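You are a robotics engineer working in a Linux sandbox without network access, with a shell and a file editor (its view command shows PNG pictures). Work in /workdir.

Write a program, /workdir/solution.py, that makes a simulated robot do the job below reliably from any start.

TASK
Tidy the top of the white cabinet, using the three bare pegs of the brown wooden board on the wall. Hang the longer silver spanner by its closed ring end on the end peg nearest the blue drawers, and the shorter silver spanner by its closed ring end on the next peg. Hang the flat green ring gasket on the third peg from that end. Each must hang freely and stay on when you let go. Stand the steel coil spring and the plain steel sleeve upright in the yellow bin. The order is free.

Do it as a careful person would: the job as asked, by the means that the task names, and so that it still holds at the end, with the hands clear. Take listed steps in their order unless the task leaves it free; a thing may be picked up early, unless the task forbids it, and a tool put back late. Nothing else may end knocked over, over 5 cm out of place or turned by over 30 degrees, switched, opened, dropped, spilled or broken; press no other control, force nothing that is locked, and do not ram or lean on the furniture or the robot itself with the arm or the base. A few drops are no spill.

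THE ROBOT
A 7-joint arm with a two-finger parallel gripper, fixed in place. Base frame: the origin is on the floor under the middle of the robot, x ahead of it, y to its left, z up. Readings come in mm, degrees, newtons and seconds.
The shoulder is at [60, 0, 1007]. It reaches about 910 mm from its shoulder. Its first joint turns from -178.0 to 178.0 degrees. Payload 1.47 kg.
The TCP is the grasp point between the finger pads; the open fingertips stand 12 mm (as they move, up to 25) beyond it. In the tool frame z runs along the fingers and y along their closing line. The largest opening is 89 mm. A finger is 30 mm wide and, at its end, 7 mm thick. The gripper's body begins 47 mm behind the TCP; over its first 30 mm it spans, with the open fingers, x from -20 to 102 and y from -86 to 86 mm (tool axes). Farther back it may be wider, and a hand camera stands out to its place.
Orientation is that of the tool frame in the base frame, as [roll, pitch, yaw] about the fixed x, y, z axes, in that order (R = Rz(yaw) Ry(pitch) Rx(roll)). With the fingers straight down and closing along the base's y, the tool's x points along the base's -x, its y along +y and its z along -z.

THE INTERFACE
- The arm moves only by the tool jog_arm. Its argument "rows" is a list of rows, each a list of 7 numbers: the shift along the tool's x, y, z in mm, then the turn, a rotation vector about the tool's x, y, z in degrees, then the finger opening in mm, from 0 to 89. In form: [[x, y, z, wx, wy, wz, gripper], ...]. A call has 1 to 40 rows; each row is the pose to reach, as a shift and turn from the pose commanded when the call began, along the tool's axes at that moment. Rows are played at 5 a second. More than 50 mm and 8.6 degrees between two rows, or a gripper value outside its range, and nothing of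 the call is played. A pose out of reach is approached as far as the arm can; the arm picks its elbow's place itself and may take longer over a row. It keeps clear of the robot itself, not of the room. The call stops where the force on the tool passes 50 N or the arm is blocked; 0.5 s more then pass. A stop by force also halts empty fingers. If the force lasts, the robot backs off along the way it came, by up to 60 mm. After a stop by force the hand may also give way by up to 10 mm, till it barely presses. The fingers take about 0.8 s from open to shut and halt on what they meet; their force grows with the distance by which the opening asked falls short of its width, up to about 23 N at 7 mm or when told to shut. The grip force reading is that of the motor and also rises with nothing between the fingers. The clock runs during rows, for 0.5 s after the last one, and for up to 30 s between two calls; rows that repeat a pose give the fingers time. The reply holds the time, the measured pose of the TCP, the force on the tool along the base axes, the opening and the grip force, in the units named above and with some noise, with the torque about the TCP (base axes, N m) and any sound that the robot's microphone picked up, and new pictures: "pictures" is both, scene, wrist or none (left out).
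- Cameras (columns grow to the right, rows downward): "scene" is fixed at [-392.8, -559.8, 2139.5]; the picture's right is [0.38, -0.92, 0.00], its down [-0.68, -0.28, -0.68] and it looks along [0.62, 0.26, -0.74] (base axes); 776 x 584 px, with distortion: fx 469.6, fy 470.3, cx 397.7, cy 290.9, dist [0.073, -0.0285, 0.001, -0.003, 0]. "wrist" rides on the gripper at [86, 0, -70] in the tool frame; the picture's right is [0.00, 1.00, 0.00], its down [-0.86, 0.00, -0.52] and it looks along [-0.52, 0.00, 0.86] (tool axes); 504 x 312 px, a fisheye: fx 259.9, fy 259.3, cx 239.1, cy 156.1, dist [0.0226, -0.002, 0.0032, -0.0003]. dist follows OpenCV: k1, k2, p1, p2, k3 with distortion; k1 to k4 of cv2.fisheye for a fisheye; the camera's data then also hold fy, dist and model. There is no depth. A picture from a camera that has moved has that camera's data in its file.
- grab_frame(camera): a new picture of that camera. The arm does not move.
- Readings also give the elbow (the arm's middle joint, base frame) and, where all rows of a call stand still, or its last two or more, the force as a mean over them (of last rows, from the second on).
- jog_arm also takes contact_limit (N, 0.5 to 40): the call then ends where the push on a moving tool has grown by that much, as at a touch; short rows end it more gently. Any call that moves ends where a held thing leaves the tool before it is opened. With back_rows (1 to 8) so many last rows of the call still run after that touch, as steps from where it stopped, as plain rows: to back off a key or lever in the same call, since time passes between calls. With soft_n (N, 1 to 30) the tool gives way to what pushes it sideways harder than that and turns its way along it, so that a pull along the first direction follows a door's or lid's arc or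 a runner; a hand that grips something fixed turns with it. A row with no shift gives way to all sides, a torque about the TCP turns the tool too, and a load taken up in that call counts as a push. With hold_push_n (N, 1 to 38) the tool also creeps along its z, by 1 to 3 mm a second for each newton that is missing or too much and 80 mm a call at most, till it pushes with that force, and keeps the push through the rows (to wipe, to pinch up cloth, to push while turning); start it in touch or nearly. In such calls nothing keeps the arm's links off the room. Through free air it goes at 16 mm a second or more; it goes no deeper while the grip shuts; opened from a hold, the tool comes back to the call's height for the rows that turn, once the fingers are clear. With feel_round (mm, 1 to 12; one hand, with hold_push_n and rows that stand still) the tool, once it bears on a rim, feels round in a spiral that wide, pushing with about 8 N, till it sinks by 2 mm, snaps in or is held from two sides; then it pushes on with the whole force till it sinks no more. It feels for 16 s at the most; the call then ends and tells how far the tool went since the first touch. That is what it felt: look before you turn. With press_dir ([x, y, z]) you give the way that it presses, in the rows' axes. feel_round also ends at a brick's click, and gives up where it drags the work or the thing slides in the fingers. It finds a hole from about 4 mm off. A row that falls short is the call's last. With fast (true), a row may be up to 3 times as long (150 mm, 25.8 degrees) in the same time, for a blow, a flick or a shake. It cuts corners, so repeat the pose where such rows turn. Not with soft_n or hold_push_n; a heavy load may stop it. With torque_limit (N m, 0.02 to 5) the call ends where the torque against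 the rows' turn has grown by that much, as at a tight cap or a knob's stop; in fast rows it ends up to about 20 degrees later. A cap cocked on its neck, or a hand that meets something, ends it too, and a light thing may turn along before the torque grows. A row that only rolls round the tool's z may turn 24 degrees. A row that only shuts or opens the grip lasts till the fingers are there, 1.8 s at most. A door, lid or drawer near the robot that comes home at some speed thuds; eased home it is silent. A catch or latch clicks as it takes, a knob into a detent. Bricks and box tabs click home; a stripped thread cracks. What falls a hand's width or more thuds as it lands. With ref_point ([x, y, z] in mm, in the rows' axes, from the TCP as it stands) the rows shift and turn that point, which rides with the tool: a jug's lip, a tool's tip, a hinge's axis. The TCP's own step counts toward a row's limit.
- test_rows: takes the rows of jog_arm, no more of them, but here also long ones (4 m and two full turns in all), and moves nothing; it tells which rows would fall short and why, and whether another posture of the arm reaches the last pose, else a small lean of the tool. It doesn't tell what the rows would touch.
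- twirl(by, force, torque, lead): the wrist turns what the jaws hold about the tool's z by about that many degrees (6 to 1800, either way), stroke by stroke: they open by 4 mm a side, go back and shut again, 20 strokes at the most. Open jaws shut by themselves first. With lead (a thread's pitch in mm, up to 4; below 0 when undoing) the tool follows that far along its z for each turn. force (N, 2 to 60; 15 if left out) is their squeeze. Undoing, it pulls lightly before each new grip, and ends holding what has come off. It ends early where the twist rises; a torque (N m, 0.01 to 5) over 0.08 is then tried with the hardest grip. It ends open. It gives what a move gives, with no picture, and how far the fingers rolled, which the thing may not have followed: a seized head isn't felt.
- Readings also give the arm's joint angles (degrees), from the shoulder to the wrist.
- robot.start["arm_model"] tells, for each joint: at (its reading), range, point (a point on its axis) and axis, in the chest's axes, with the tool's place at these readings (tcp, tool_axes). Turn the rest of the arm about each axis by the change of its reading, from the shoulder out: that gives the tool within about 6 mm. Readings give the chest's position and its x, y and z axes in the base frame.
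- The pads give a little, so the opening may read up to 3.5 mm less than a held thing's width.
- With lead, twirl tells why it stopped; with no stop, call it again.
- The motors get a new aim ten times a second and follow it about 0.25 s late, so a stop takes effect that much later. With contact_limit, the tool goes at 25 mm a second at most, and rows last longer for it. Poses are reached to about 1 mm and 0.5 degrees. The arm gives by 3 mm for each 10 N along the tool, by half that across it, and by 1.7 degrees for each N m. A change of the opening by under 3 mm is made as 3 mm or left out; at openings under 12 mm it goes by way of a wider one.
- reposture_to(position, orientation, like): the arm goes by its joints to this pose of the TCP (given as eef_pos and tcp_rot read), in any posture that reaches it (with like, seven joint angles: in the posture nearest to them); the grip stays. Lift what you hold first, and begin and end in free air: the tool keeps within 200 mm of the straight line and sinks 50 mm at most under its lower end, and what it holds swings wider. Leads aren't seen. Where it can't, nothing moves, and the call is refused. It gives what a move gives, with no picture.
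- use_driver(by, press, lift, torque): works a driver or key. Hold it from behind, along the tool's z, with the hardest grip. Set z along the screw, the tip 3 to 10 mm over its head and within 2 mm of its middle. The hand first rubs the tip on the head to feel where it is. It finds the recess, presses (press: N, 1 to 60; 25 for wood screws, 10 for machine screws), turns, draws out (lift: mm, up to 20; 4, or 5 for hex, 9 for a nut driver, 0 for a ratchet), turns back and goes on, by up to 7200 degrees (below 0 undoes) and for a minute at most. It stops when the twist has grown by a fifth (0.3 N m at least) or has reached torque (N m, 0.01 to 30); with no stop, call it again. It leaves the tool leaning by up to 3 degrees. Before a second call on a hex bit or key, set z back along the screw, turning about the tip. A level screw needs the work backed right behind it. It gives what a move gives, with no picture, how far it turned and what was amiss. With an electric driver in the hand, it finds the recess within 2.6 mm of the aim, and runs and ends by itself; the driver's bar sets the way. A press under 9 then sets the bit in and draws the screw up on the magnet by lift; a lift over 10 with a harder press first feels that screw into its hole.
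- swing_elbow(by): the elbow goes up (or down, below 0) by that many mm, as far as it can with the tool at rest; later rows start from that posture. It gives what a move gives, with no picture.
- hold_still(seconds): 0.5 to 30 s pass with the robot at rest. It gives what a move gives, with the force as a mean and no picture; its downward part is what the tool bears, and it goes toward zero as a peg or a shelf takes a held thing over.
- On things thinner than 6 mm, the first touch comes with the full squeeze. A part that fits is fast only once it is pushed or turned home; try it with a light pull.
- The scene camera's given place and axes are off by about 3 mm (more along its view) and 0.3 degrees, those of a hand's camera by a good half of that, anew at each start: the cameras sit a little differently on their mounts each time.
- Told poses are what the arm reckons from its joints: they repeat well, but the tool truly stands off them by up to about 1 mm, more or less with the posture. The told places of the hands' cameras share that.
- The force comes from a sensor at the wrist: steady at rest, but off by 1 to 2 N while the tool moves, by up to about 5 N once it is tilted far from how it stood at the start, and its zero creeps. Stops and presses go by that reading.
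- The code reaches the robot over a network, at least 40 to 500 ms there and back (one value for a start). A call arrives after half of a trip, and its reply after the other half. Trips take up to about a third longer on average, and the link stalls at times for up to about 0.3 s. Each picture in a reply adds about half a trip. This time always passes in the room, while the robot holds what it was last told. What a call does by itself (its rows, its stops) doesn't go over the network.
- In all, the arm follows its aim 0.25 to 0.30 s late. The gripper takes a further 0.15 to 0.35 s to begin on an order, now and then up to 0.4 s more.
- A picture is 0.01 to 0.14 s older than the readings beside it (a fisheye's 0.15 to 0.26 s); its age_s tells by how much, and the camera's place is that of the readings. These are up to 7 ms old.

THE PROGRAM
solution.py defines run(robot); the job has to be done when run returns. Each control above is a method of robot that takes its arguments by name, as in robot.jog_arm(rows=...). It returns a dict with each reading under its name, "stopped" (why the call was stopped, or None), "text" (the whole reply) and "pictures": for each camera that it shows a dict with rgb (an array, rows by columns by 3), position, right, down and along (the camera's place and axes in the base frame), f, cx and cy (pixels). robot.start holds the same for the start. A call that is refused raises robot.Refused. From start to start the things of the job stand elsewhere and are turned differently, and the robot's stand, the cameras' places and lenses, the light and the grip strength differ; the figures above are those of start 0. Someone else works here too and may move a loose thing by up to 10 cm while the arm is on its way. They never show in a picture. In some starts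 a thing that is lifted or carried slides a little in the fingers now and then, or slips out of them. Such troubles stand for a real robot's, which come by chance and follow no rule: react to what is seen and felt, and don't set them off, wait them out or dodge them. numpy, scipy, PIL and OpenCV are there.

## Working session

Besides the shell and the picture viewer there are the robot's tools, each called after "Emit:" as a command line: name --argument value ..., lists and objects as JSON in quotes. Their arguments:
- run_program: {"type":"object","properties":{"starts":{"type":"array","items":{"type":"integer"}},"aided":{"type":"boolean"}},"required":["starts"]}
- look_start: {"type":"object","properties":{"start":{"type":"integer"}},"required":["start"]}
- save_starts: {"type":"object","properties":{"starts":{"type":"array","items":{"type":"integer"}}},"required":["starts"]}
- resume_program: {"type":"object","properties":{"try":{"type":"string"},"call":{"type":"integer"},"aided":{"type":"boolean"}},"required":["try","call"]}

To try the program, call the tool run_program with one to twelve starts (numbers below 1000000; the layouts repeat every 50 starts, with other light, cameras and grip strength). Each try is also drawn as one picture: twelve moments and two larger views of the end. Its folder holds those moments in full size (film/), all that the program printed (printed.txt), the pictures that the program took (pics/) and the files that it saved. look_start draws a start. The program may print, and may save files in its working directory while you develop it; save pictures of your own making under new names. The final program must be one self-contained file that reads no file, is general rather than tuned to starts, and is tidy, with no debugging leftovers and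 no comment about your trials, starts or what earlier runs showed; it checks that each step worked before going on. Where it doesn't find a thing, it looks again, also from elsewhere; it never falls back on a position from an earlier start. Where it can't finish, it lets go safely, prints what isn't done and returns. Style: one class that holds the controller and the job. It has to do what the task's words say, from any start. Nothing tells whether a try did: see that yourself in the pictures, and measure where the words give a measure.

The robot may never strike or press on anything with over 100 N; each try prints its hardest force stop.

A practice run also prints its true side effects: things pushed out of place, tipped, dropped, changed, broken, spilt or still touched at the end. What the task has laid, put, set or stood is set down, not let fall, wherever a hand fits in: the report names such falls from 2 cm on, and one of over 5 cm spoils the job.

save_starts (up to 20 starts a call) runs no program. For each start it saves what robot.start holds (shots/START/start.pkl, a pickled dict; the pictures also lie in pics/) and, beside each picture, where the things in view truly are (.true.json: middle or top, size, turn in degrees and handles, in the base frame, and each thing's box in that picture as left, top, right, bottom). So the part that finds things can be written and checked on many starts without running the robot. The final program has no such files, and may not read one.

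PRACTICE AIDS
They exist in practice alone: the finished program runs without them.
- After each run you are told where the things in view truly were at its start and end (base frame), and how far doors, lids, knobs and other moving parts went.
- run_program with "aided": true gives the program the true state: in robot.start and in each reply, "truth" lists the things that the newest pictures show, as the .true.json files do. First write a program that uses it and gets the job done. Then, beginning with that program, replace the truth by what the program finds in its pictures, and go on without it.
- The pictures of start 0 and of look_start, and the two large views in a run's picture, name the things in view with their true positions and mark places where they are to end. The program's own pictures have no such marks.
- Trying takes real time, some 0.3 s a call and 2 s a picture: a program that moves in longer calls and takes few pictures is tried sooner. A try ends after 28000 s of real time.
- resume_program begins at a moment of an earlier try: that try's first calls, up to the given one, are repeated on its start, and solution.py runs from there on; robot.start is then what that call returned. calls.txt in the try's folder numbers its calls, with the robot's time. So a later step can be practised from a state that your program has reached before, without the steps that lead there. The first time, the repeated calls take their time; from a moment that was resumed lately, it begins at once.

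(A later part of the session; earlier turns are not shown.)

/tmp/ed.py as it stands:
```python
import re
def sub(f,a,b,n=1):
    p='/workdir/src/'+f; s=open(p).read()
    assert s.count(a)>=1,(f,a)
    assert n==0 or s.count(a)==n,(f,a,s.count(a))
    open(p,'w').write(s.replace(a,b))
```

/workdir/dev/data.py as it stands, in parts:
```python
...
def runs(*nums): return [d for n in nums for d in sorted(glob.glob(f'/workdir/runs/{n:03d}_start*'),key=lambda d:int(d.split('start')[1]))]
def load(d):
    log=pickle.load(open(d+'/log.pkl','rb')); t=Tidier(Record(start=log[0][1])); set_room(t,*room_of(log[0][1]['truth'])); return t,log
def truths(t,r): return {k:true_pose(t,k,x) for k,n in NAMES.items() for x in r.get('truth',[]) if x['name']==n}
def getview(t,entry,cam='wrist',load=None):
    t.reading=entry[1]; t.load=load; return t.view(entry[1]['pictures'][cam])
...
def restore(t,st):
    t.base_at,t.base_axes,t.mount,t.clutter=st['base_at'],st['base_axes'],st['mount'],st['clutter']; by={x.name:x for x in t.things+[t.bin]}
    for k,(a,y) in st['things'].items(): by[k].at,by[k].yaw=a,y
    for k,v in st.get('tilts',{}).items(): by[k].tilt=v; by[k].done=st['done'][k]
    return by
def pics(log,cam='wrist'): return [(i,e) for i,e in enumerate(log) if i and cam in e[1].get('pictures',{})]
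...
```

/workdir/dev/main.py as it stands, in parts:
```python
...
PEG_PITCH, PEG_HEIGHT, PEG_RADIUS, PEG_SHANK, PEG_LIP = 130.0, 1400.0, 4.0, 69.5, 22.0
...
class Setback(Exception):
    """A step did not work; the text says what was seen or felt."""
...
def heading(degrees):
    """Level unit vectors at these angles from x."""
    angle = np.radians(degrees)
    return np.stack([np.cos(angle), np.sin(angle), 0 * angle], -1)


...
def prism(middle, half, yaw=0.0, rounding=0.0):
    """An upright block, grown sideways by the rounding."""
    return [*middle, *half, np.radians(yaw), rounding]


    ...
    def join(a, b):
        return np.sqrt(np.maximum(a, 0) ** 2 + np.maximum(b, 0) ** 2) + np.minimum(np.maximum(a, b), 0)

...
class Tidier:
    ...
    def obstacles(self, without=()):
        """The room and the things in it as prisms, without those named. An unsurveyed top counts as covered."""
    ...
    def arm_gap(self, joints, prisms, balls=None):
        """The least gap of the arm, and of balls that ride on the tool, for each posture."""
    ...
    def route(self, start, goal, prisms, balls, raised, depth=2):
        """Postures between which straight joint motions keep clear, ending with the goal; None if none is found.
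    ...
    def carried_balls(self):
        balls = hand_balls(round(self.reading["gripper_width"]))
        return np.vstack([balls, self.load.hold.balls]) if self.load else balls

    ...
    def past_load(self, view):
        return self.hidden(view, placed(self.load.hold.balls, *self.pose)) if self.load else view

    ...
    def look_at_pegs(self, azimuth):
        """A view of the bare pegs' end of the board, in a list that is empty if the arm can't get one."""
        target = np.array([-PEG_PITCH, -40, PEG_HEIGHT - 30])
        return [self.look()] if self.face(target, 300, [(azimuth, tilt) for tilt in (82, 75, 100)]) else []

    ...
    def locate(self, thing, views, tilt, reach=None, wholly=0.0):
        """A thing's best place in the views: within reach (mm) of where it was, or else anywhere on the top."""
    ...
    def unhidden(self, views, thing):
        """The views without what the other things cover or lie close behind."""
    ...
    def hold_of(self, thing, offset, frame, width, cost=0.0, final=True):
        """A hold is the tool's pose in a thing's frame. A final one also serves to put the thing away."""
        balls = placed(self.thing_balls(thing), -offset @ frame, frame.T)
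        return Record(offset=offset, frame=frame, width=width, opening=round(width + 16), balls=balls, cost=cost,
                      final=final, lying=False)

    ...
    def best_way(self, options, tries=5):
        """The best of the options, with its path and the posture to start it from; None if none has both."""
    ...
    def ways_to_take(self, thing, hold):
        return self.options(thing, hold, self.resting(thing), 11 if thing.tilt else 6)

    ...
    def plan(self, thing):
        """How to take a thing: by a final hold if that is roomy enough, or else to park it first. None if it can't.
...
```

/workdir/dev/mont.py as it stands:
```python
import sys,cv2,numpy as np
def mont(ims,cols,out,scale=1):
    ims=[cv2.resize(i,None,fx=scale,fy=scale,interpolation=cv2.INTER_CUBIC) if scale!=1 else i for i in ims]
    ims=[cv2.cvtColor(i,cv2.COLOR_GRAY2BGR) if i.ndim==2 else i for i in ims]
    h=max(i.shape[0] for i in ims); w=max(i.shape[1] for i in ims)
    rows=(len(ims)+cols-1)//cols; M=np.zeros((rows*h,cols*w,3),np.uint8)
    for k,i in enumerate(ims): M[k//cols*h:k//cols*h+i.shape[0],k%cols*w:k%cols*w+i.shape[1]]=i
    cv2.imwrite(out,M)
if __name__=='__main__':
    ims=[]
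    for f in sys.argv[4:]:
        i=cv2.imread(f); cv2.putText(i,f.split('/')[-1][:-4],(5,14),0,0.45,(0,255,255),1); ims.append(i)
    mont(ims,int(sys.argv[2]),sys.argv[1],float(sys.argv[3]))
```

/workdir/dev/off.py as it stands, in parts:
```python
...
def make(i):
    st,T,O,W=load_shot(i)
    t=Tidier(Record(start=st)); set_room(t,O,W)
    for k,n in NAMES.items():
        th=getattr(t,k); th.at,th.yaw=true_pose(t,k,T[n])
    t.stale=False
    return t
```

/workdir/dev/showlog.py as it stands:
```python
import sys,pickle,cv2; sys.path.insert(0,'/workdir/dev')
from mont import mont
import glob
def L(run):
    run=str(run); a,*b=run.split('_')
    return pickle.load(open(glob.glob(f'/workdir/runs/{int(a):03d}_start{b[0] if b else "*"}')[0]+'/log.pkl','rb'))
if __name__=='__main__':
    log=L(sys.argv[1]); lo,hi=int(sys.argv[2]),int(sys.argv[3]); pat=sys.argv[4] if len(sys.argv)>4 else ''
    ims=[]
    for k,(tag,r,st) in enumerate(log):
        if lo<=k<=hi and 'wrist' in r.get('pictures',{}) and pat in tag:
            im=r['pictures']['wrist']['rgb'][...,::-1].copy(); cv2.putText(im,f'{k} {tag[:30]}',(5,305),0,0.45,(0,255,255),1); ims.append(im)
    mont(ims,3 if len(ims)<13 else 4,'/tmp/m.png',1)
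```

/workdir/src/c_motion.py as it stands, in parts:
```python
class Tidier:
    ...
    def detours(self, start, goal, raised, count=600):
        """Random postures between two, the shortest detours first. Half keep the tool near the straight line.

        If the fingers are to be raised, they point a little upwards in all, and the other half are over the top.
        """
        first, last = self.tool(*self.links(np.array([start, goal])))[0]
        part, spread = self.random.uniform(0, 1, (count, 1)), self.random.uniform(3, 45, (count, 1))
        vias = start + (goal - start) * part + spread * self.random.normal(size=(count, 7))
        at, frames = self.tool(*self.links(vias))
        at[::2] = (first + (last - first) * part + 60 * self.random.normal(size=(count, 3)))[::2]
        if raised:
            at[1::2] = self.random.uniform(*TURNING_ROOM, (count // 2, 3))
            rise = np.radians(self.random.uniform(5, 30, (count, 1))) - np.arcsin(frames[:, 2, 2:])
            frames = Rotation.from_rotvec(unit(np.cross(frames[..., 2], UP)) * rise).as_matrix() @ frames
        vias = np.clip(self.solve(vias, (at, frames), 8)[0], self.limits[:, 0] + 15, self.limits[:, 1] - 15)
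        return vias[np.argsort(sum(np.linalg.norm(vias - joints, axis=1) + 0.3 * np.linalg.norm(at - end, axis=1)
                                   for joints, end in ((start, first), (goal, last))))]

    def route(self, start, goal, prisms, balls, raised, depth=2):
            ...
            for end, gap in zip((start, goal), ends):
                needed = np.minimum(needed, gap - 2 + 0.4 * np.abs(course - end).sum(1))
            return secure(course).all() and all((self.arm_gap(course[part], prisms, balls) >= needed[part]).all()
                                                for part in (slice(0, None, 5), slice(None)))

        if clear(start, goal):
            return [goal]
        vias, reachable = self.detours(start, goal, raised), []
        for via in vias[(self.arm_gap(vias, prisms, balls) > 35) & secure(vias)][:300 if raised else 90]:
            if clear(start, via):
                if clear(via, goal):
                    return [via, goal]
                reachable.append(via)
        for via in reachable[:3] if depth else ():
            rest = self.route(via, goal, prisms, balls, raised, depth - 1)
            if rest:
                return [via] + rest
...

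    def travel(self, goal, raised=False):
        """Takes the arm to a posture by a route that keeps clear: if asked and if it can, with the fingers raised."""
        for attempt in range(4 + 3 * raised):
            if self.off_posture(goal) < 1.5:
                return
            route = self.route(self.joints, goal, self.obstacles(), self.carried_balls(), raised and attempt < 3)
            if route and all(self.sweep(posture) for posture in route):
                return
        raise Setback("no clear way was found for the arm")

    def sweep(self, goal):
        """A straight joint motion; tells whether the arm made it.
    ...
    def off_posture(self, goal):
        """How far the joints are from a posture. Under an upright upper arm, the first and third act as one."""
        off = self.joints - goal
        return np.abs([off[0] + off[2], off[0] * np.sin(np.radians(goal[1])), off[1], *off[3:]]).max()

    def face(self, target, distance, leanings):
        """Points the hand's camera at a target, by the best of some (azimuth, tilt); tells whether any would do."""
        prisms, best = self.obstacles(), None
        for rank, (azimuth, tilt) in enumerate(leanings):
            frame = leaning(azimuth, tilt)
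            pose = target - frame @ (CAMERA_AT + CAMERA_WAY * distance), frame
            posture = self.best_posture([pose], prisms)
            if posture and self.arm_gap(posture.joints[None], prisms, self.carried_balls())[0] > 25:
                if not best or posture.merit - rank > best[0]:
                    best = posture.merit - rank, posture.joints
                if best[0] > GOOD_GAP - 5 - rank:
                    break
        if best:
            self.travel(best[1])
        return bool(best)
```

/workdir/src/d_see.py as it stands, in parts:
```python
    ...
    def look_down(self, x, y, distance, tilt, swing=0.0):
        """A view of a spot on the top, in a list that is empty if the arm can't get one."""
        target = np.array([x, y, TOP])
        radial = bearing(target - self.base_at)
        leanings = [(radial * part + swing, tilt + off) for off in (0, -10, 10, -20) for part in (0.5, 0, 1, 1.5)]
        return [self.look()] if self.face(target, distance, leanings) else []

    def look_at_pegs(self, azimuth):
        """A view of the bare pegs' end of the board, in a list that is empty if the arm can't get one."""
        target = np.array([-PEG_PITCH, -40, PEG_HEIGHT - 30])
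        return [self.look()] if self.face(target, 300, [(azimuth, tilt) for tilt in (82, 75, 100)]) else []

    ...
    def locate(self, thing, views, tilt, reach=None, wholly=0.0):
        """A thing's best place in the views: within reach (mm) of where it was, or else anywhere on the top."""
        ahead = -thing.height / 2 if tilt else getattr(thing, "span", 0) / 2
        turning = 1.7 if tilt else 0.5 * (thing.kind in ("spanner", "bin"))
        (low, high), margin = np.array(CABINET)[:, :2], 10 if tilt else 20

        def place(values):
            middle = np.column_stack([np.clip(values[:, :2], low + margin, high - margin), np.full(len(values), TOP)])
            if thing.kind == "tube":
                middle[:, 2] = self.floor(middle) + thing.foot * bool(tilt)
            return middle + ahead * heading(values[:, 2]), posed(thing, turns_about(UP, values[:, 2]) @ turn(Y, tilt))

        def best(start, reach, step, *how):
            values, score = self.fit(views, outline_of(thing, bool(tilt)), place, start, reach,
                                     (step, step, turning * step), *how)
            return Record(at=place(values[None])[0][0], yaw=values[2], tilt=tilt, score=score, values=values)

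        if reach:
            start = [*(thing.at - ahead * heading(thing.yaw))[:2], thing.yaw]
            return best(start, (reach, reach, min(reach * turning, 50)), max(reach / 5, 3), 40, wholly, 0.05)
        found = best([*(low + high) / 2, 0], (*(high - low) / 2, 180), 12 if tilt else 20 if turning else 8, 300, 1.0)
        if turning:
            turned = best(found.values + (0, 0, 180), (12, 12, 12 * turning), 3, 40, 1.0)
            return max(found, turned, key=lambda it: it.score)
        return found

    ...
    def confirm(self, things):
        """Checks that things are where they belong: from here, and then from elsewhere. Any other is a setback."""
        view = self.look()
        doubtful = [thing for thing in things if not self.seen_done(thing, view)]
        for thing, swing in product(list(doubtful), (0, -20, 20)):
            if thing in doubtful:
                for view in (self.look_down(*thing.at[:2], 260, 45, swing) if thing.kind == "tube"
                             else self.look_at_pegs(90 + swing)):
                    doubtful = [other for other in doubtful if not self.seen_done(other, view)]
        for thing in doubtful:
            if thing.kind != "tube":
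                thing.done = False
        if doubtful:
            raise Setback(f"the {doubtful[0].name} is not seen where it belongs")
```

```bash
cd /workdir; sed -n '136,152p;225,250p' runs/019_start14/calls.log | cut -c1-230
```

```text
   fit hang>aim_at_peg>see_load 0.52 [0.  0.6 1.4 0.2]
   fit hang>aim_at_peg>see_tip 0.48 [-259.5  -85.1 1415.6]
132 hang>settle>jog jog 1 t 208.7 at [-300.9 -114.2 1406.1] q [ -3 -50  10 130  97  41 -84] F [0.2, -0.7, -0.7] w 28.8   real 2.4
133 hang>settle>jog jog 1 t 209.6 at [-300.8 -115.2 1404.6] q [ -3 -50  10 130  97  41 -84] F [0.3, -0.7, -0.7] w 28.8   real 1.9
134 hang>jog jog 17 t 213.6 at [-301.   -61.8 1383.9] q [ -4 -43  16 127 107  36 -93] F [-0.4, -0.7, -0.3] w 28.8   real 9.0
135 hang>shift>jog jog 12 t 216.1 at [-301.4  -62.3 1371.4] q [ -3 -43  16 129 110  36 -95] F [-0.1, -0.6, 0.6] w 28.4 stopped in row 9: the force on the tool changed by as much as was asked; the commanded pose now lies on the row
136 hang>grip jog 4 t 218.1 at [-301.4  -62.3 1371.4] q [ -3 -43  16 129 110  36 -95] F [0.0, -0.6, -0.2] w 43.6   real 3.4
137 hang>shift>jog jog 6 t 220.0 at [-301.5 -172.5 1371.6] q [ -1 -61   3 141  93  44 -83] F [-0.2, -0.5, -0.8] w 43.6   real 2.8
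139 hang>confirm>look ['wrist']
   fit hang>confirm>seen_done 0.61 [-43.   -0.4  -1.2  -0.2]
PLAN sleeve tilt 50  cost 9 merit 28 
SAY Setback: no clear way was found for the arm.
140 survey>grip jog 4 t 225.3 at [-301.2 -172.6 1371.6] q [ -1 -61   3 141  93  44 -83] F [0.0, 0.1, -0.5] w 88.8   real 4.0
141 survey>look_down>face>travel>sweep rep 0 t 227.3 at [-321.9 -223.  1416.1] q [ 39 -61 -31 139  94  62 -95] F [0.1, -0.9, -0.7] w 88.8   real 2.7
142 survey>look_down>face>travel>sweep>sweep rep 0 t 229.1 at [ -92.  -330.3 1307.8] q [-11 -40 -30 127  65  71 -76] F [-0.2, -0.1, 0.0] w 88.8   real 2.2
143 survey>look_down>face>travel>sweep>sweep rep 0 t 231.5 at [ -53.6 -686.4 1166.5] q [-54 -22 -33 115  33  76 -55] F [-0.2, -0.5, -0.2] w 88.8   real 2.7
144 survey>look_down>face>travel>sweep rep 0 t 233.8 at [ -27.8 -721.5 1178.1] q [-68 -20  -8 112   5  63 -18] F [0.0, -0.6, -0.4] w 88.8   real 3.1
   locate stand_in_bin>confirm>seen_done spring 1 0.42 [ 224.5 -810.9  904. ] -11 tilt 0/0 err [1.  0.5 0. ]
215 confirm>look ['wrist']
   fit confirm>seen_done 0.00 [-81.8  -8.9 -39.8  -7.9]
   fit confirm>seen_done 0.00 [-81.8  -8.9 -39.8  -7.9]
   fit confirm>seen_done 0.00 [-81.8  -8.9 -39.8  -7.9]
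   locate confirm>seen_done sleeve 1 0.11 [ 277.7 -817.1  904. ] -9 tilt 0/0 err [-6.6  1.5  0. ]
   locate confirm>seen_done spring 1 0.42 [ 223.5 -811.5  904. ] -11 tilt 0/0 err [ 0.  -0.1  0. ]
216 confirm>look_at_pegs>face>travel>sweep rep 0 t 381.6 at [   0.8 -471.5  969.4] q [-39  -8 -20 132  41  61 -61] F [-0.1, -0.9, -0.3] w 59.6   real 2.1
217 confirm>look_at_pegs>face>travel>sweep rep 0 t 383.3 at [-130.6 -215.6 1466.1] q [-26 -24  -7  96  76  82 -70] F [-0.3, -0.4, -0.4] w 59.6   real 2.0
219 confirm>look_at_pegs>look ['wrist']
   fit confirm>seen_done 0.33 [-40.6   0.1  -0.8   0. ]
   fit confirm>seen_done 0.52 [-39.4   0.1   1.8   0.5]
   fit confirm>seen_done 0.60 [-41.1   1.5   0.2  -0.9]
   locate confirm>seen_done sleeve 1 0.00 [ 283.9 -818.2  904. ] -9 tilt 0/0 err [-0.5  0.3  0. ]
220 confirm>look_at_pegs>face>travel>sweep rep 0 t 388.0 at [-196.7 -224.4 1405.6] q [  59  -61  -17  121  117  -24 -139] F [-0.2, -0.8, -0.5] w 59.6   real 3.4
221 confirm>look_at_pegs>face>travel>sweep rep 0 t 388.9 at [-196.7 -224.4 1405.9] q [  61  -61  -17  122  114  -26 -136] F [-0.3, -0.5, -0.7] w 59.6   real 0.8
222 confirm>look_at_pegs>face>travel>sweep rep 0 t 389.8 at [-196.7 -224.  1405.7] q [  59  -61  -17  121  116  -24 -138] F [-0.3, -1.1, -0.8] w 59.6   real 0.8
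223 confirm>look_at_pegs>face>travel>sweep rep 0 t 390.8 at [-196.8 -224.1 1405.6] q [  61  -61  -17  122  113  -26 -136] F [0.0, -0.9, -0.9] w 59.6   real 1.1
SAY Setback: no clear way was found for the arm.
224 survey>grip jog 4 t 392.8 at [-196.8 -224.  1405.5] q [  61  -61  -17  122  113  -26 -136] F [-0.2, -1.3, -1.0] w 88.8   real 2.0
225 survey>look_down>face>travel>sweep>sweep rep 0 t 396.0 at [-142.  -173.2 1500.8] q [   8  -31  -16  104   77   50 -111] F [-0.4, -0.9, -0.5] w 88.8   real 2.7
226 survey>look_down>face>travel>sweep>sweep rep 0 t 398.4 at [ -79.5 -427.8 1213.8] q [-42   0 -19  86  42 126 -87] F [0.1, -0.8, -0.3] w 88.8   real 2.1
227 survey>look_down>face>travel>sweep rep 0 t 400.7 at [ -61.3 -683.7 1172.9] q [-96 -38  16 128  18  55 -14] F [-0.3, -0.8, -0.7] w 88.8   real 2.1
229 survey>look_down>look ['wrist']
230 survey>look_down>face>travel>sweep rep 0 t 404.5 at [  14.2 -727.  1103.6] q [-91 -22   8 137  83  37 -98] F [-0.4, -1.0, -0.4] w 88.8   real 2.1
232 survey>look_down>look ['wrist']
```

```bash
cd /workdir; sed -n '228,262p' runs/019_start13/calls.log | cut -c1-230
```

```text
   locate take>go_in>see_again spring 1 0.37 [ 234.8 -860.1  900. ] 0 tilt 0/0 err [1.3 1.  0. ]
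216 take>go_in>jog jog 8 t 397.2 at [ 227.5 -857.7  960.9] q [-21  32  -1  91   1  16  -1] F [0.9, 0.9, 0.4] w 60.0   real 4.1
218 take>go_in>see_again>look ['wrist']
   locate take>go_in>see_again spring 1 0.31 [ 236.5 -863.1  900. ] 0 tilt 0/0 err [ 3. -2.  0.]
219 take>jog jog 1 t 399.9 at [ 229.1 -860.4  949.9] q [-21  34  -1  91   1  15  -1] F [0.7, 0.7, 0.7] w 60.0   real 1.6
220 take>grip jog 4 t 402.1 at [ 229.3 -860.2  950.4] q [-21  34   0  91   1  15  -1] F [0.6, 0.3, 0.6] w 42.8   real 2.7
221 take>back_out>jog jog 23 t 407.4 at [  71.5 -795.9 1050.2] q [-20  -5  -1 126   0  19   0] F [0.4, 0.6, 0.2] w 42.8   real 8.5
223 take>look ['wrist']
   slide true [-3.4 -0.4  0.1] tilt 0
224 stand_in_bin>set_down>travel>sweep rep 0 t 410.7 at [  22.7 -910.5 1051.2] q [-25   1 -10 113   7  37 -25] F [0.6, 0.2, -0.4] w 42.8   real 3.4
225 stand_in_bin>set_down>travel>sweep>sweep rep 0 t 412.1 at [  55.4 -987.2 1052.6] q [-38  17  -4  91  22  48 -48] F [0.7, 0.4, -0.5] w 42.8   real 2.8
226 stand_in_bin>set_down>travel>sweep>sweep rep 0 t 413.5 at [   70.6 -1066.5  1054.4] q [-52  33   2  69  37  59 -71] F [0.4, 0.7, -0.3] w 42.8   real 2.2
228 stand_in_bin>set_down>watch>look ['wrist']
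   slide true [-3.9  0.1 -0.5] tilt 0
   locate stand_in_bin>set_down>watch>see_again bin 1 0.42 [  111.8 -1094.    900. ] -93 err [-0.2  1.9  0. ] -0.0
229 stand_in_bin>set_down>go_in>jog jog 12 t 420.2 at [  105.8 -1062.7   974.2] q [-49  40   4  71  39  50 -74] F [0.7, 1.2, -0.2] w 42.8   real 7.3
231 stand_in_bin>set_down>go_in>watch>look ['wrist']
   slide true [-3.5 -0.6 -0. ] tilt 0
   locate stand_in_bin>set_down>go_in>watch>see_again bin 1 0.37 [  111.  -1134.2   900. ] -90 err [ -1.  -38.3   0. ] 3.2
SAY Setback: the yellow bin is not seen where it was.
232 back_out>jog jog 12 t 425.1 at [   70.9 -1066.2  1054.9] q [-52  33   2  69  37  59 -70] F [0.5, 0.8, 0.0] w 42.8   real 4.6
233 survey>look_down>face>travel>sweep rep 0 t 428.0 at [ -65.9 -930.8 1096.5] q [-45  -9  -2 115  26  51 -52] F [0.3, 0.7, -0.1] w 42.8   real 3.6
234 survey>look_down>face>travel>sweep rep 0 t 430.2 at [ -59.4 -729.8 1174.8] q [-26 -30   0 122  16  59 -31] F [0.4, 0.7, -0.2] w 42.4   real 2.7
236 survey>look_down>look ['wrist']
237 survey>look_down>face>travel>sweep>sweep rep 0 t 434.5 at [ -39.1 -776.1 1148.3] q [ -3 -31 -14 132 -34  41  23] F [0.7, 0.3, -0.4] w 42.4   real 4.0
238 survey>look_down>face>travel>sweep>sweep rep 0 t 436.3 at [   5.5 -709.8 1129.4] q [ 16 -32 -26 139 -67  28  61] F [0.3, 0.0, 0.2] w 20.4 the held thing left the tool; the commanded pose is now the measured one  real 2.5
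SAY Setback: the coil spring left the fingers.
239 survey>grip jog 4 t 438.9 at [   5.8 -709.  1129.1] q [ 16 -32 -25 139 -67  28  61] F [0.2, 0.5, 0.9] w 88.8   real 2.7
240 survey>look_down>face>travel>sweep rep 0 t 441.2 at [-110.9 -689.7 1167.6] q [-10 -49  -5 140  -4  50   0] F [0.1, 0.5, 0.5] w 88.8   real 2.8
242 survey>look_down>look ['wrist']
243 survey>look_down>face>travel>sweep>sweep rep 0 t 444.6 at [-109.1 -694.  1122.2] q [-15 -23 -15 117  21  84 -20] F [0.3, 0.3, 0.0] w 88.8   real 2.4
244 survey>look_down>face>travel>sweep>sweep rep 0 t 446.2 at [ -86.5 -693.1 1154.6] q [-21   4 -24  95  48 118 -42] F [0.4, 0.2, 0.0] w 88.8   real 1.9
245 survey>look_down>face>travel>sweep rep 0 t 449.0 at [  23.1 -698.1 1109.9] q [-54 -32  38 140  90  25 -81] F [0.8, 1.3, 0.2] w 88.8   real 3.8
247 survey>look_down>look ['wrist']
248 survey>look_down>face>travel>sweep rep 0 t 452.2 at [  11.5 -856.9 1095.9] q [-91 -28  60 131 113  17 -94] F [0.4, 1.1, 0.4] w 88.8   real 2.5
```

```bash
cd /workdir; cat > dev/t21.py <<'E'
import sys; sys.path.insert(0,'/workdir/dev')
from data import *
t,log=load('/workdir/runs/019_start14')
e=log[139]; by=restore(t,e[2]); t.reading=e[1]; t.stale=False
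t.gasket.at=np.array([-260,-43,1372.]); 
p=t.plan(t.sleeve); way=t.best_way(t.ways_to_take(t.sleeve,p.hold))
print(t.joints,way.joints,t.base_at,t.stand)
pr=t.obstacles(); b=t.carried_balls()
print('ends',t.arm_gap(np.array([t.joints,way.joints]),pr,b),t.arm_gap(np.array([t.joints,way.joints]),pr))
for n in range(6):
    t0=time.time(); r=t.route(t.joints,way.joints,pr,b,False); print(r,time.time()-t0)
c=np.linspace(t.joints,way.joints,30); print(t.arm_gap(c,pr,b),t.arm_gap(c,pr))
E
python dev/t21.py
```

```text
[ -1. -61.   3. 141.  93.  44. -83.] [-58. -10. -12. 128.  54.  29. -75.] [-476. -534.    0.] [-476. -534.   45.]
ends [19. 32.] [19. 68.]
None 0.5391616821289062
None 0.36960625648498535
None 0.3206746578216553
[array([ 18., -49., -12., 143., 100.,  35., -85.]), array([-48., -15., -10., 134.,  55.,  41., -74.]), array([-58., -10., -12., 128.,  54.,  29., -75.])] 0.5881433486938477
[array([ 12., -56.,   4., 146.,  94.,  49., -94.]), array([-26., -33., -19., 163.,  76.,  26., -72.]), array([-58., -10., -12., 128.,  54.,  29., -75.])] 0.657893180847168
None 0.3433558940887451
[19. 19. 19. 20. 21. 15.  9.  3. -1. -3. -4. -3. -1.  2.  7. 14. 21. 28. 37. 35. 26. 17. 10.  3. -2. -4. -1.  8. 19. 32.] [19. 19. 19. 20. 21. 15.  9.  3. -1. -3. -4. -3. -1.  2.  7. 14. 21. 28. 37. 45. 55. 64. 68. 68. 68. 68. 68. 68. 68. 68.]
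```

```bash
cd /workdir; cat > dev/t22.py <<'E'
import sys; sys.path.insert(0,'/workdir/dev')
from data import *
t,log=load('/workdir/runs/019_start14')
e=log[219]; by=restore(t,e[2]); t.reading=e[1]; t.stale=False
t.travel=lambda g,**k: print('goal',g,t.arm_gap(g[None],t.obstacles()))
t.look=lambda:0
for a in (90,70,110): t.look_at_pegs(a)
for i in range(220,224): print(log[i][1]['joint angles'],log[i][1]['text'][:300], t.arm_gap(np.array([log[i][1]['joint angles']]),t.obstacles()))
print(t.limits.T)
E
python dev/t22.py; python dev/showlog.py 19_14 219 219; python dev/showlog.py 19_14 219 219 >/dev/null; cp /tmp/m.png /tmp/m1.png;  python dev/showlog.py 19_13 228 231
```

```text
goal [-29. -24.  -5.  96.  77.  83. -71.] [49.]
goal [  9. -57.  -4. 135.  84.  19. -84.] [31.]
goal [-42.   6.   2.  66.  87. 107. -73.] [48.]
[58.8, -60.8, -16.7, 121.1, 116.7, -24.2, -139.0] time: 388.0
eef_pos: [416.4, 22.3, 1405.6]
tcp_rot: [0.0, -79.9, -155.0]
force: [-0.2, -0.8, -0.5]
wrist_torque: [0.1, -0.01, 0.02]
gripper_width: 59.6
finger_force: 0.0
joint angles: [58.8, -60.8, -16.7, 121.1, 116.7, -24.2, -139.0]
elbow: [-46.9, -205.9, 1193.9]
chest position: [0.2, 0.1, 1007.0]
 [64.]
[60.6, -61.3, -16.6, 121.5, 113.6, -25.6, -136.5] time: 388.9
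eef_pos: [416.4, 22.3, 1405.9]
tcp_rot: [-0.2, -80.0, -154.8]
force: [-0.3, -0.5, -0.7]
wrist_torque: [0.12, -0.05, -0.03]
gripper_width: 59.6
finger_force: 0.1
joint angles: [60.6, -61.3, -16.6, 121.5, 113.6, -25.6, -136.5]
elbow: [-41.0, -210.1, 1191.9]
chest position: [0.2, 0.1, 1007. [65.]
[59.0, -60.7, -16.7, 121.1, 116.2, -24.3, -138.5] time: 389.8
eef_pos: [416.7, 22.6, 1405.7]
tcp_rot: [-0.3, -79.9, -154.7]
force: [-0.3, -1.1, -0.8]
wrist_torque: [0.11, -0.05, 0.04]
gripper_width: 59.6
finger_force: 0.1
joint angles: [59.0, -60.7, -16.7, 121.1, 116.2, -24.3, -138.5]
elbow: [-45.8, -205.8, 1193.9]
chest position: [0.2, 0.1, 1007.0 [64.]
[60.7, -61.3, -16.6, 121.7, 113.2, -25.7, -136.1] time: 390.8
eef_pos: [416.5, 22.6, 1405.6]
tcp_rot: [0.0, -80.0, -155.0]
force: [0.0, -0.9, -0.9]
wrist_torque: [0.13, -0.07, 0.03]
gripper_width: 59.6
finger_force: 0.1
joint angles: [60.7, -61.3, -16.6, 121.7, 113.2, -25.7, -136.1]
elbow: [-41.0, -211.0, 1191.9]
chest position: [0.2, 0.1, 1007.0]
 [65.]
[[-175. -116. -175.   26. -175.  -70. -175.]
 [ 175.  118.  175.  181.  175.  150.  175.]]
```

View /tmp/m1.png

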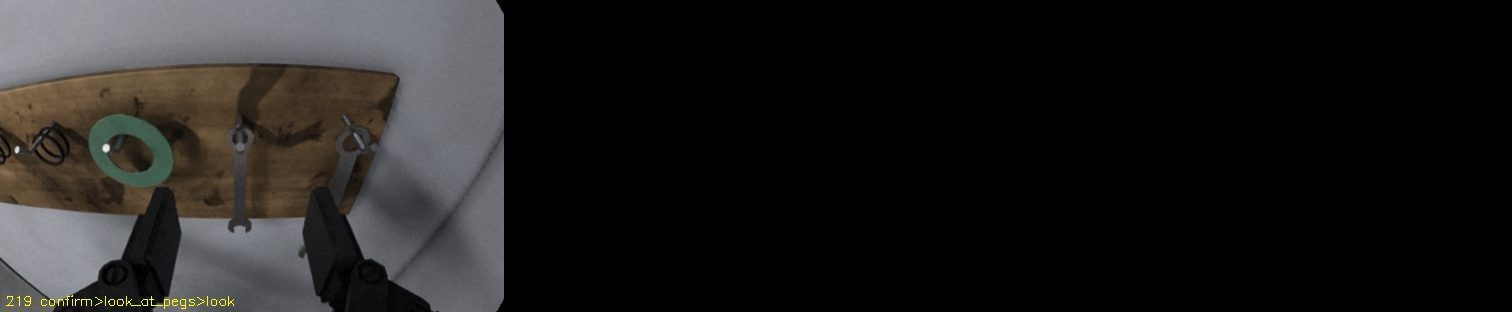

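View /tmp/m.png

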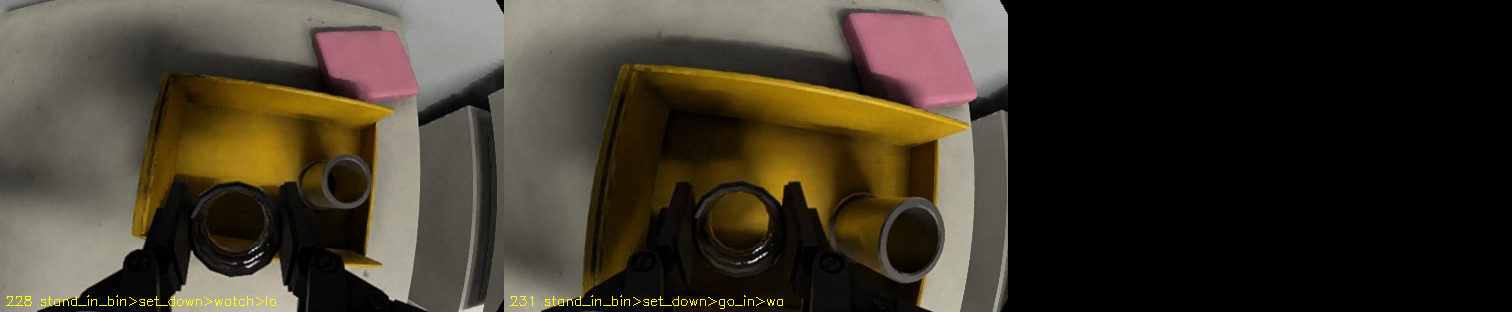

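```bash
cd /workdir; cat > dev/t23.py <<'E'
import sys; sys.path.insert(0,'/workdir/dev')
from data import *
out=[]
for d in runs(15,16,17,18,19):
    t,log=load(d)
    mast = t.base_at + t.base_axes @ (-100, 180, 1100); head = t.base_at + t.base_axes @ (-65, 150, 1545)
    pr=[prism(mast, (0, 0, 400), rounding=55), prism(head, (0, 0, 85), rounding=115)]
    for i,(tag,r,st) in enumerate(log):
        if tag.endswith('sweep'):
            q=np.array([r['joint angles']]); out.append((t.arm_gap(q,pr[:1])[0],t.arm_gap(q,pr[1:])[0],d[-10:],i,q[0]))
            if log[i-1][0].endswith('sweep') and np.linalg.norm(np.subtract(r['eef_pos'],log[i-1][1]['eef_pos']))<3: print('repeat',d[-10:],i,q[0],np.array(log[i-1][1]['joint angles']))
print(len(out))
for o in sorted(out,key=lambda o:o[0])[:25]: print('%.0f %.0f'%o[:2],*o[2:])
print()
for o in sorted(out,key=lambda o:o[1])[:8]: print('%.0f %.0f'%o[:2],*o[2:])
print()
for o in sorted(out,key=lambda o:np.abs(o[4]-[9,-57,-4,135,84,19,-84]).sum())[:10]: print('%.0f %.0f'%o[:2],*o[2:])
E
python dev/t23.py
```

```text
repeat 016_start7 5 [128. -63. -48.  56. -38.  69. -30.] [120. -53. -63.  57. -14.  64. -39.]
repeat 016_start9 4 [130. -59. -54.  51. -33.  67. -33.] [124. -50. -71.  52.  -8.  64. -42.]
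repeat 016_start9 44 [ -42.  -14.   -5.  106.    3.   91. -160.] [ -42.  -14.   -5.  106.    3.   91. -160.]
repeat 16_start11 46 [-81.  -3.  63.  88.  36.  54.  63.] [-81.  -3.  63.  88.  36.  54.  63.]
repeat 017_start5 45 [-77. -33.  95.  89.  10. 132. 158.] [-77. -33.  95.  89.  10. 132. 158.]
repeat 017_start8 65 [-39.  -2.   4. 105.  12.  78.   1.] [-39.  -2.   4. 105.  12.  78.   1.]
repeat 19_start14 221 [  61.  -61.  -17.  122.  114.  -26. -136.] [  59.  -61.  -17.  121.  117.  -24. -139.]
repeat 19_start14 222 [  59.  -61.  -17.  121.  116.  -24. -138.] [  61.  -61.  -17.  122.  114.  -26. -136.]
repeat 19_start14 223 [  61.  -61.  -17.  122.  113.  -26. -136.] [  59.  -61.  -17.  121.  116.  -24. -138.]
1795
7 68 015_start2 132 [-84. -62.  22. 138.  17.  72.  -2.]
15 60 016_start8 311 [-91. -36.   3. 127.  38.  53. -49.]
16 68 019_start8 259 [-79. -43.  34. 156. 116.   8. -95.]
17 68 019_start8 235 [ -8. -59. -39. 157. -61.  43.  43.]
17 68 016_start8 233 [-86. -42.  21. 129.  25.  60. -20.]
17 68 017_start5 28 [-62. -38.  45. 130.  26.  80. 152.]
18 68 016_start5 27 [-61. -37.  45. 130.  26.  80. 153.]
19 68 019_start5 27 [-61. -37.  45. 130.  26.  80. 153.]
19 68 015_start2 133 [-85. -70.  22. 144.  27.  67. -12.]
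20 63 016_start8 163 [-83. -38.  21. 127.  16.  57.  -5.]
20 68 18_start55 29 [-61. -37.  45. 130.  25.  79. 153.]
21 68 016_start5 274 [-78. -49.  48. 149. 110.  29. -84.]
23 68 015_start2 138 [-88. -42.  23. 148.  81.  39. -82.]
23 68 19_start14 125 [ -3. -52.   7. 131.  96.  42. -82.]
23 68 18_start64 125 [ -3. -52.   8. 131.  96.  42. -82.]
24 68 16_start13 349 [-54. -32.  36. 140.  86.  21. -75.]
24 68 016_start8 98 [-55. -32.  -2. 125.   2.  54.  -4.]
25 68 019_start8 198 [-90. -39.  17. 134.  45.  53. -46.]
25 68 015_start2 131 [-89. -49.  26. 125.   3.  83.  13.]
25 68 17_start13 261 [-51. -30.  40. 145.  79.  24. -72.]
25 68 19_start13 240 [-10. -49.  -5. 140.  -4.  50.   0.]
25 59 16_start14 172 [-86. -31.   5. 125.  12.  54. -18.]
25 68 17_start13 307 [-51. -30.  40. 145.  79.  24. -72.]
26 68 016_start5 416 [-13. -37.  -2. 126.   2.  61.  -5.]
26 68 016_start5 266 [ -9. -43.  -1. 155.   4.  12.  -6.]

59 26 016_start5 148 [ 41. -14.  16.  90.  49.  47. -47.]
63 31 17_start13 159 [ 58. -25.   2. 100.  42.  45. -43.]
64 32 017_start6 129 [ 59. -25.   1. 100.  42.  45. -42.]
64 32 016_start6 128 [ 59. -25.   1. 100.  41.  45. -42.]
64 33 16_start13 142 [ 59. -25.   1. 100.  42.  45. -43.]
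68 35 017_start5 47 [-19. -12.  44.  80.  36.  97.  46.]
68 35 016_start5 6 [ 65. -24.  -3.  96.  12.  34. -14.]
51 36 17_start13 158 [ 24. -56.   3. 121. -11.  76. -42.]

31 68 16_start14 220 [  9. -57.  -5. 135.  84.  19. -84.]
32 68 18_start64 231 [ 10. -57.  -5. 135.  84.  18. -85.]
23 68 19_start14 125 [ -3. -52.   7. 131.  96.  42. -82.]
23 68 18_start64 125 [ -3. -52.   8. 131.  96.  42. -82.]
33 68 019_start5 118 [ -6. -42.  -4. 154.  70.  13. -78.]
58 68 18_start55 120 [ 34. -54.  -0. 131.  90.  40. -64.]
65 68 19_start13 147 [-17. -23.  -4. 136.  68.  27. -84.]
66 68 17_start13 1052 [-16. -22.  -4. 136.  67.  26. -82.]
48 68 17_start13 1025 [-22. -26.   3. 142.  86.  23. -95.]
37 68 16_start13 209 [-29. -27.  12. 142.  84.  20. -88.]
```

```bash
cd /workdir; cat > dev/t24.py <<'E'
import sys; sys.path.insert(0,'/workdir/dev')
from data import *
part=int(sys.argv[1]); rng=np.random.default_rng(part)
for d in runs(15,16,17,18,19)[part::2]:
    t,log=load(d)
    for i,e in pics(log):
        if not e[0].startswith('stand_in_bin>set_down'): continue
        st=e[2]; by=restore(t,st); T=truths(t,e[1])
        if 'bin' not in T or not st['load']: continue
        th=by[st['load'][0]]; hold=t.hold_of(th,st['load'][1],st['load'][2],th.width)
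        v=t.past_load(getview(t,e,load=Record(thing=th,hold=hold,width=th.width)))
        if np.linalg.norm(T['bin'][0]-t.bin.at)>8: print('moved',d[-8:],i); t.bin.at,t.bin.yaw=T['bin']
        vs=t.unhidden([v],t.bin); at0,y0=t.bin.at.copy(),t.bin.yaw
        near=t.locate(t.bin,vs,0,6); far=t.locate(t.bin,vs,0,100)
        s=f"{d[-8:]} {i} {'near' if 'go_in' in e[0] else 'far '} here {near.score:.2f} all {far.score:.2f} off {np.linalg.norm(far.at-at0):.0f} |"
        for k in range(4):
            r=rng.uniform(25,100); t.bin.at=at0+heading(rng.uniform(0,360))*r; t.bin.yaw=y0+rng.uniform(-15,15)*(k%2)
            s+=f" {t.locate(t.bin,vs,0,6).score:.2f}"
        print(s,flush=True)
E
cat dev/two.sh; time bash dev/two.sh t24 > /tmp/t24.txt; grep -c . /tmp/t24.txt; grep near /tmp/t24.txt | sort -k5 -n | head -30;  grep 'far ' /tmp/t24.txt | sort -k5 -n | head -12
```

```text
export OMP_NUM_THREADS=1; cd /workdir; python dev/$1.py 0 $2 $3 > /tmp/a.txt 2>&1 & sleep 2; python dev/$1.py 1 $2 $3 > /tmp/b.txt 2>&1; wait; cat /tmp/a.txt /tmp/b.txt
90
6_start7 189 near here 0.33 all 0.33 off 3 | 0.13 0.09 0.14 0.16
_start13 278 near here 0.35 all 0.35 off 4 | 0.22 0.10 0.36 0.09
5_start2 214 near here 0.36 all 0.36 off 2 | 0.31 0.09 0.16 0.18
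_start14 208 near here 0.36 all 0.36 off 4 | 0.12 0.11 0.10 0.09
_start13 202 near here 0.37 all 0.36 off 43 | 0.09 0.11 0.14 0.10
_start13 231 near here 0.37 all 0.37 off 42 | 0.14 0.08 0.23 0.07
_start13 418 near here 0.39 all 0.39 off 1 | 0.19 0.10 0.18 0.13
_start14 181 near here 0.39 all 0.39 off 3 | 0.08 0.13 0.18 0.10
7_start5 274 near here 0.40 all 0.42 off 2 | 0.13 0.21 0.20 0.07
_start11 178 near here 0.40 all 0.41 off 6 | 0.07 0.18 0.13 0.17
6_start7 143 near here 0.41 all 0.42 off 1 | 0.15 0.09 0.22 0.12
5_start2 169 near here 0.42 all 0.43 off 1 | 0.19 0.15 0.24 0.09
_start11 204 near here 0.42 all 0.43 off 2 | 0.11 0.10 0.17 0.20
_start14 149 near here 0.42 all 0.43 off 2 | 0.18 0.07 0.23 0.08
_start14 206 near here 0.42 all 0.43 off 5 | 0.13 0.11 0.13 0.06
_start64 189 near here 0.42 all 0.43 off 2 | 0.24 0.11 0.06 0.08
5_start1 276 near here 0.43 all 0.43 off 8 | 0.10 0.21 0.18 0.31
_start10 144 near here 0.43 all 0.43 off 1 | 0.14 0.09 0.19 0.09
_start64 217 near here 0.43 all 0.43 off 3 | 0.10 0.06 0.24 0.06
6_start6 163 near here 0.44 all 0.44 off 1 | 0.22 0.08 0.14 0.07
_start10 170 near here 0.44 all 0.43 off 4 | 0.10 0.04 0.15 0.11
_start12 191 near here 0.44 all 0.45 off 2 | 0.16 0.10 0.33 0.08
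_start13 176 near here 0.44 all 0.44 off 1 | 0.06 0.23 0.19 0.10
_start58 174 near here 0.44 all 0.44 off 4 | 0.13 0.09 0.22 0.20
7_start8 219 near here 0.45 all 0.45 off 5 | 0.09 0.07 0.12 0.25
9_start5 247 near here 0.45 all 0.45 off 4 | 0.23 0.09 0.09 0.10
9_start8 287 near here 0.45 all 0.46 off 4 | 0.11 0.28 0.21 0.14
_start58 201 near here 0.45 all 0.45 off 4 | 0.08 0.08 0.19 0.12
_start63 209 near here 0.45 all 0.44 off 2 | 0.27 0.13 0.29 0.20
_start13 202 near here 0.46 all 0.46 off 1 | 0.31 0.08 0.19 0.10
_start13 415 far  here 0.36 all 0.36 off 2 | 0.13 0.11 0.09 0.18
5_start2 211 far  here 0.39 all 0.39 off 2 | 0.05 0.11 0.12 0.08
6_start7 186 far  here 0.39 all 0.40 off 2 | 0.12 0.13 0.11 0.07
_start14 203 far  here 0.41 all 0.40 off 1 | 0.25 0.08 0.08 0.11
_start13 199 far  here 0.42 all 0.42 off 3 | 0.16 0.08 0.10 0.14
_start13 228 far  here 0.42 all 0.42 off 2 | 0.33 0.09 0.17 0.13
_start13 275 far  here 0.42 all 0.42 off 1 | 0.10 0.12 0.34 0.08
6_start6 160 far  here 0.43 all 0.42 off 4 | 0.08 0.06 0.10 0.09
7_start5 199 far  here 0.43 all 0.42 off 4 | 0.12 0.08 0.16 0.18
7_start6 162 far  here 0.44 all 0.44 off 4 | 0.13 0.08 0.08 0.08
9_start8 284 far  here 0.44 all 0.43 off 3 | 0.06 0.07 0.19 0.06
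_start13 224 far  here 0.44 all 0.44 off 2 | 0.19 0.28 0.08 0.07
real	0m20.338s
user	0m36.101s
sys	0m0.898s
```

```bash
cd /workdir; grep -h "TRUTH moved" runs/*/calls.log | awk '{print $3}' | sort | uniq -c; cp -r src /tmp/src_v3; python - <<'E'
exec(open('/tmp/ed.py').read())
sub('d_see.py','''max(reach / 5, 3), 40, wholly, 0.05)''','''max(reach / 5, 3), 40, wholly,
                        0.045 + reach / 2500)''')
sub('c_motion.py','''[:300 if raised else 90]:''','''[:300]:''')
sub('c_motion.py','''    def travel(self, goal, raised=False):
        """Takes the arm to a posture by a route that keeps clear: if asked and if it can, with the fingers raised."""
        for attempt in range(4 + 3 * raised):
            if self.off_posture(goal) < 1.5:
                return
            route = self.route(self.joints, goal, self.obstacles(), self.carried_balls(), raised and attempt < 3)
            if route and all(self.sweep(posture) for posture in route):
                return
        raise Setback("no clear way was found for the arm")
''','''    def get_to(self, goal, raised=False):
        """Takes the arm to a posture by a route that keeps clear, and tells whether it got there.

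        If asked, and if it can, it keeps the fingers raised.
        """
        for attempt in range(4 + 3 * raised):
            if self.off_posture(goal) < 1.5:
                return True
            route = self.route(self.joints, goal, self.obstacles(), self.carried_balls(), raised and attempt < 3)
            if route and all(self.sweep(posture) for posture in route):
                return True
        return False

    def travel(self, goal, raised=False):
        if not self.get_to(goal, raised):
            raise Setback("no clear way was found for the arm")
''')
sub('c_motion.py','''        if best:
            self.travel(best[1])
        return bool(best)''','''        return bool(best) and self.get_to(best[1])''')
sub('d_see.py','''    def look_at_pegs(self, azimuth):
        """A view of the bare pegs' end of the board, in a list that is empty if the arm can't get one."""
        target = np.array([-PEG_PITCH, -40, PEG_HEIGHT - 30])''','''    def look_at_pegs(self, azimuth, peg=1):
        """A view of a peg and its neighbours, in a list that is empty if the arm can't get one."""
        target = np.array([-peg * PEG_PITCH, -40, PEG_HEIGHT - 30])''')
sub('d_see.py','''        for thing, swing in product(list(doubtful), (0, -20, 20)):
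            if thing in doubtful:
                for view in (self.look_down(*thing.at[:2], 260, 45, swing) if thing.kind == "tube"
                             else self.look_at_pegs(90 + swing)):''','''        for thing, swing in product(list(doubtful), (0, -20, 20)):
            if thing in doubtful:
                for view in (self.look_down(*thing.at[:2], 260, 45, swing) if thing.kind == "tube"
                             else self.look_at_pegs(90 + swing, thing.peg)):''')
E
python dev/off.py; python dev/t21.py; cat > dev/t25.py <<'E'
import sys; sys.path.insert(0,'/workdir/dev')
from data import *
for i in range(int(sys.argv[1]),30,2):
    t=make(i); s=''
    t.get_to=lambda g: True; t.look=lambda: 1
    for peg in range(3):
        s+=' '+''.join('x.'[len(t.look_at_pegs(a,peg))] for a in (90,70,110))
    print(i,t.stand,s)
E
bash dev/two.sh t25
```

```text
      1 bin
      5 gasket
      7 long
      2 short
     17 sleeve
      9 spring
[ -1. -61.   3. 141.  93.  44. -83.] [-58. -10. -12. 128.  54.  29. -75.] [-476. -534.    0.] [-476. -534.   45.]
ends [19. 32.] [19. 68.]
None 0.3713359832763672
None 0.3409237861633301
[array([ 41., -48., -12., 126., 115.,  71., -85.]), array([  30.,  -36.,  -33.,  144.,  108.,  135., -108.]), array([-58., -10., -12., 128.,  54.,  29., -75.])] 1.0578453540802002
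[array([ -9.,  -7.,  12., 143.,  75.,  46., -82.]), array([-57., -12., -12., 131.,  57.,  30., -69.]), array([-58., -10., -12., 128.,  54.,  29., -75.])] 0.7974855899810791
[array([ 34., -23., -33., 154.,  75.,  25., -82.]), array([-58., -10., -12., 128.,  54.,  29., -75.])] 0.33219146728515625
None 0.3497791290283203
[19. 19. 19. 20. 21. 15.  9.  3. -1. -3. -4. -3. -1.  2.  7. 14. 21. 28. 37. 35. 26. 17. 10.  3. -2. -4. -1.  8. 19. 32.] [19. 19. 19. 20. 21. 15.  9.  3. -1. -3. -4. -3. -1.  2.  7. 14. 21. 28. 37. 45. 55. 64. 68. 68. 68. 68. 68. 68. 68. 68.]
0 [-525. -584.   45.]  ..x ... ...
2 [-475. -734.   45.]  ..x ... ...
4 [-375. -434.   -0.]  ..x ... .x.
6 [-525. -584.   -0.]  ..x ... ...
8 [-525. -684.   45.]  ..x ... ...
10 [-575. -534.   -0.]  ..x ... ...
12 [-576. -634.   45.]  ..x ... ...
14 [-475. -534.   45.]  ..x ... ...
16 [-475. -734.   -0.]  ..x ... ...
18 [-475. -634.   45.]  ..x ... ...
20 [-525. -584.   -0.]  ..x ... ...
22 [-525. -584.   45.]  ..x ... ...
24 [-525. -584.   -0.]  ..x ... ...
26 [-525. -684.   45.]  ..x ... ...
28 [-525. -584.   -0.]  ..x ... ...
1 [-576. -634.   45.]  ..x ... ...
3 [-525. -584.   -0.]  ..x ... ...
5 [-475. -634.   -0.]  ..x ... ...
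7 [-525. -684.   45.]  ..x ... ...
9 [-525. -684.   45.]  ..x ... ...
11 [-525. -684.   45.]  ..x ... ...
13 [-525. -584.   -0.]  ..x ... ...
15 [-525. -534.   45.]  ..x ... ...
17 [-425. -684.   45.]  ..x ... ...
19 [-475. -734.   -0.]  ..x ... ...
21 [-475. -534.   -0.]  ..x ... ...
23 [-525. -684.   45.]  ..x ... ...
25 [-475. -734.   45.]  ..x ... ...
27 [-525. -584.   45.]  ..x ... ...
29 [-475. -534.   -0.]  ..x ... ...
```

```bash
cd /workdir; grep "TRUTH moved bin" runs/*/calls.log; python - <<'E'
exec(open('/tmp/ed.py').read())
sub('c_motion.py','''        part, spread = self.random.uniform(0, 1, (count, 1)), self.random.uniform(3, 45, (count, 1))
''','''        part = np.clip(self.random.uniform(-0.2, 1.2, (count, 1)), 0, 1)
        spread = self.random.uniform(3, 45, (count, 1))
''')
sub('c_motion.py','prisms, balls) > 35)','prisms, balls) > 30)')
E
python dev/off.py; sed -i 's/range(6)/range(12)/; s/print(r,/print(r and len(r),/' dev/t21.py; python dev/t21.py
```

```text
runs/016_start8/calls.log:   TRUTH moved bin [335.0, -740.0, 935.0] [357.0, -817.0, 935.0] tilt 0
[ -1. -61.   3. 141.  93.  44. -83.] [-58. -10. -12. 128.  54.  29. -75.] [-476. -534.    0.] [-476. -534.   45.]
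ends [19. 32.] [19. 68.]
3 0.5114791393280029
3 0.9819009304046631
2 0.398134708404541
3 0.849524974822998
3 1.0466086864471436
3 0.720189094543457
3 0.6024045944213867
None 0.3255274295806885
3 0.597661018371582
2 0.20150160789489746
2 0.3974640369415283
3 0.6516506671905518
[19. 19. 19. 20. 21. 15.  9.  3. -1. -3. -4. -3. -1.  2.  7. 14. 21. 28. 37. 35. 26. 17. 10.  3. -2. -4. -1.  8. 19. 32.] [19. 19. 19. 20. 21. 15.  9.  3. -1. -3. -4. -3. -1.  2.  7. 14. 21. 28. 37. 45. 55. 64. 68. 68. 68. 68. 68. 68. 68. 68.]
```

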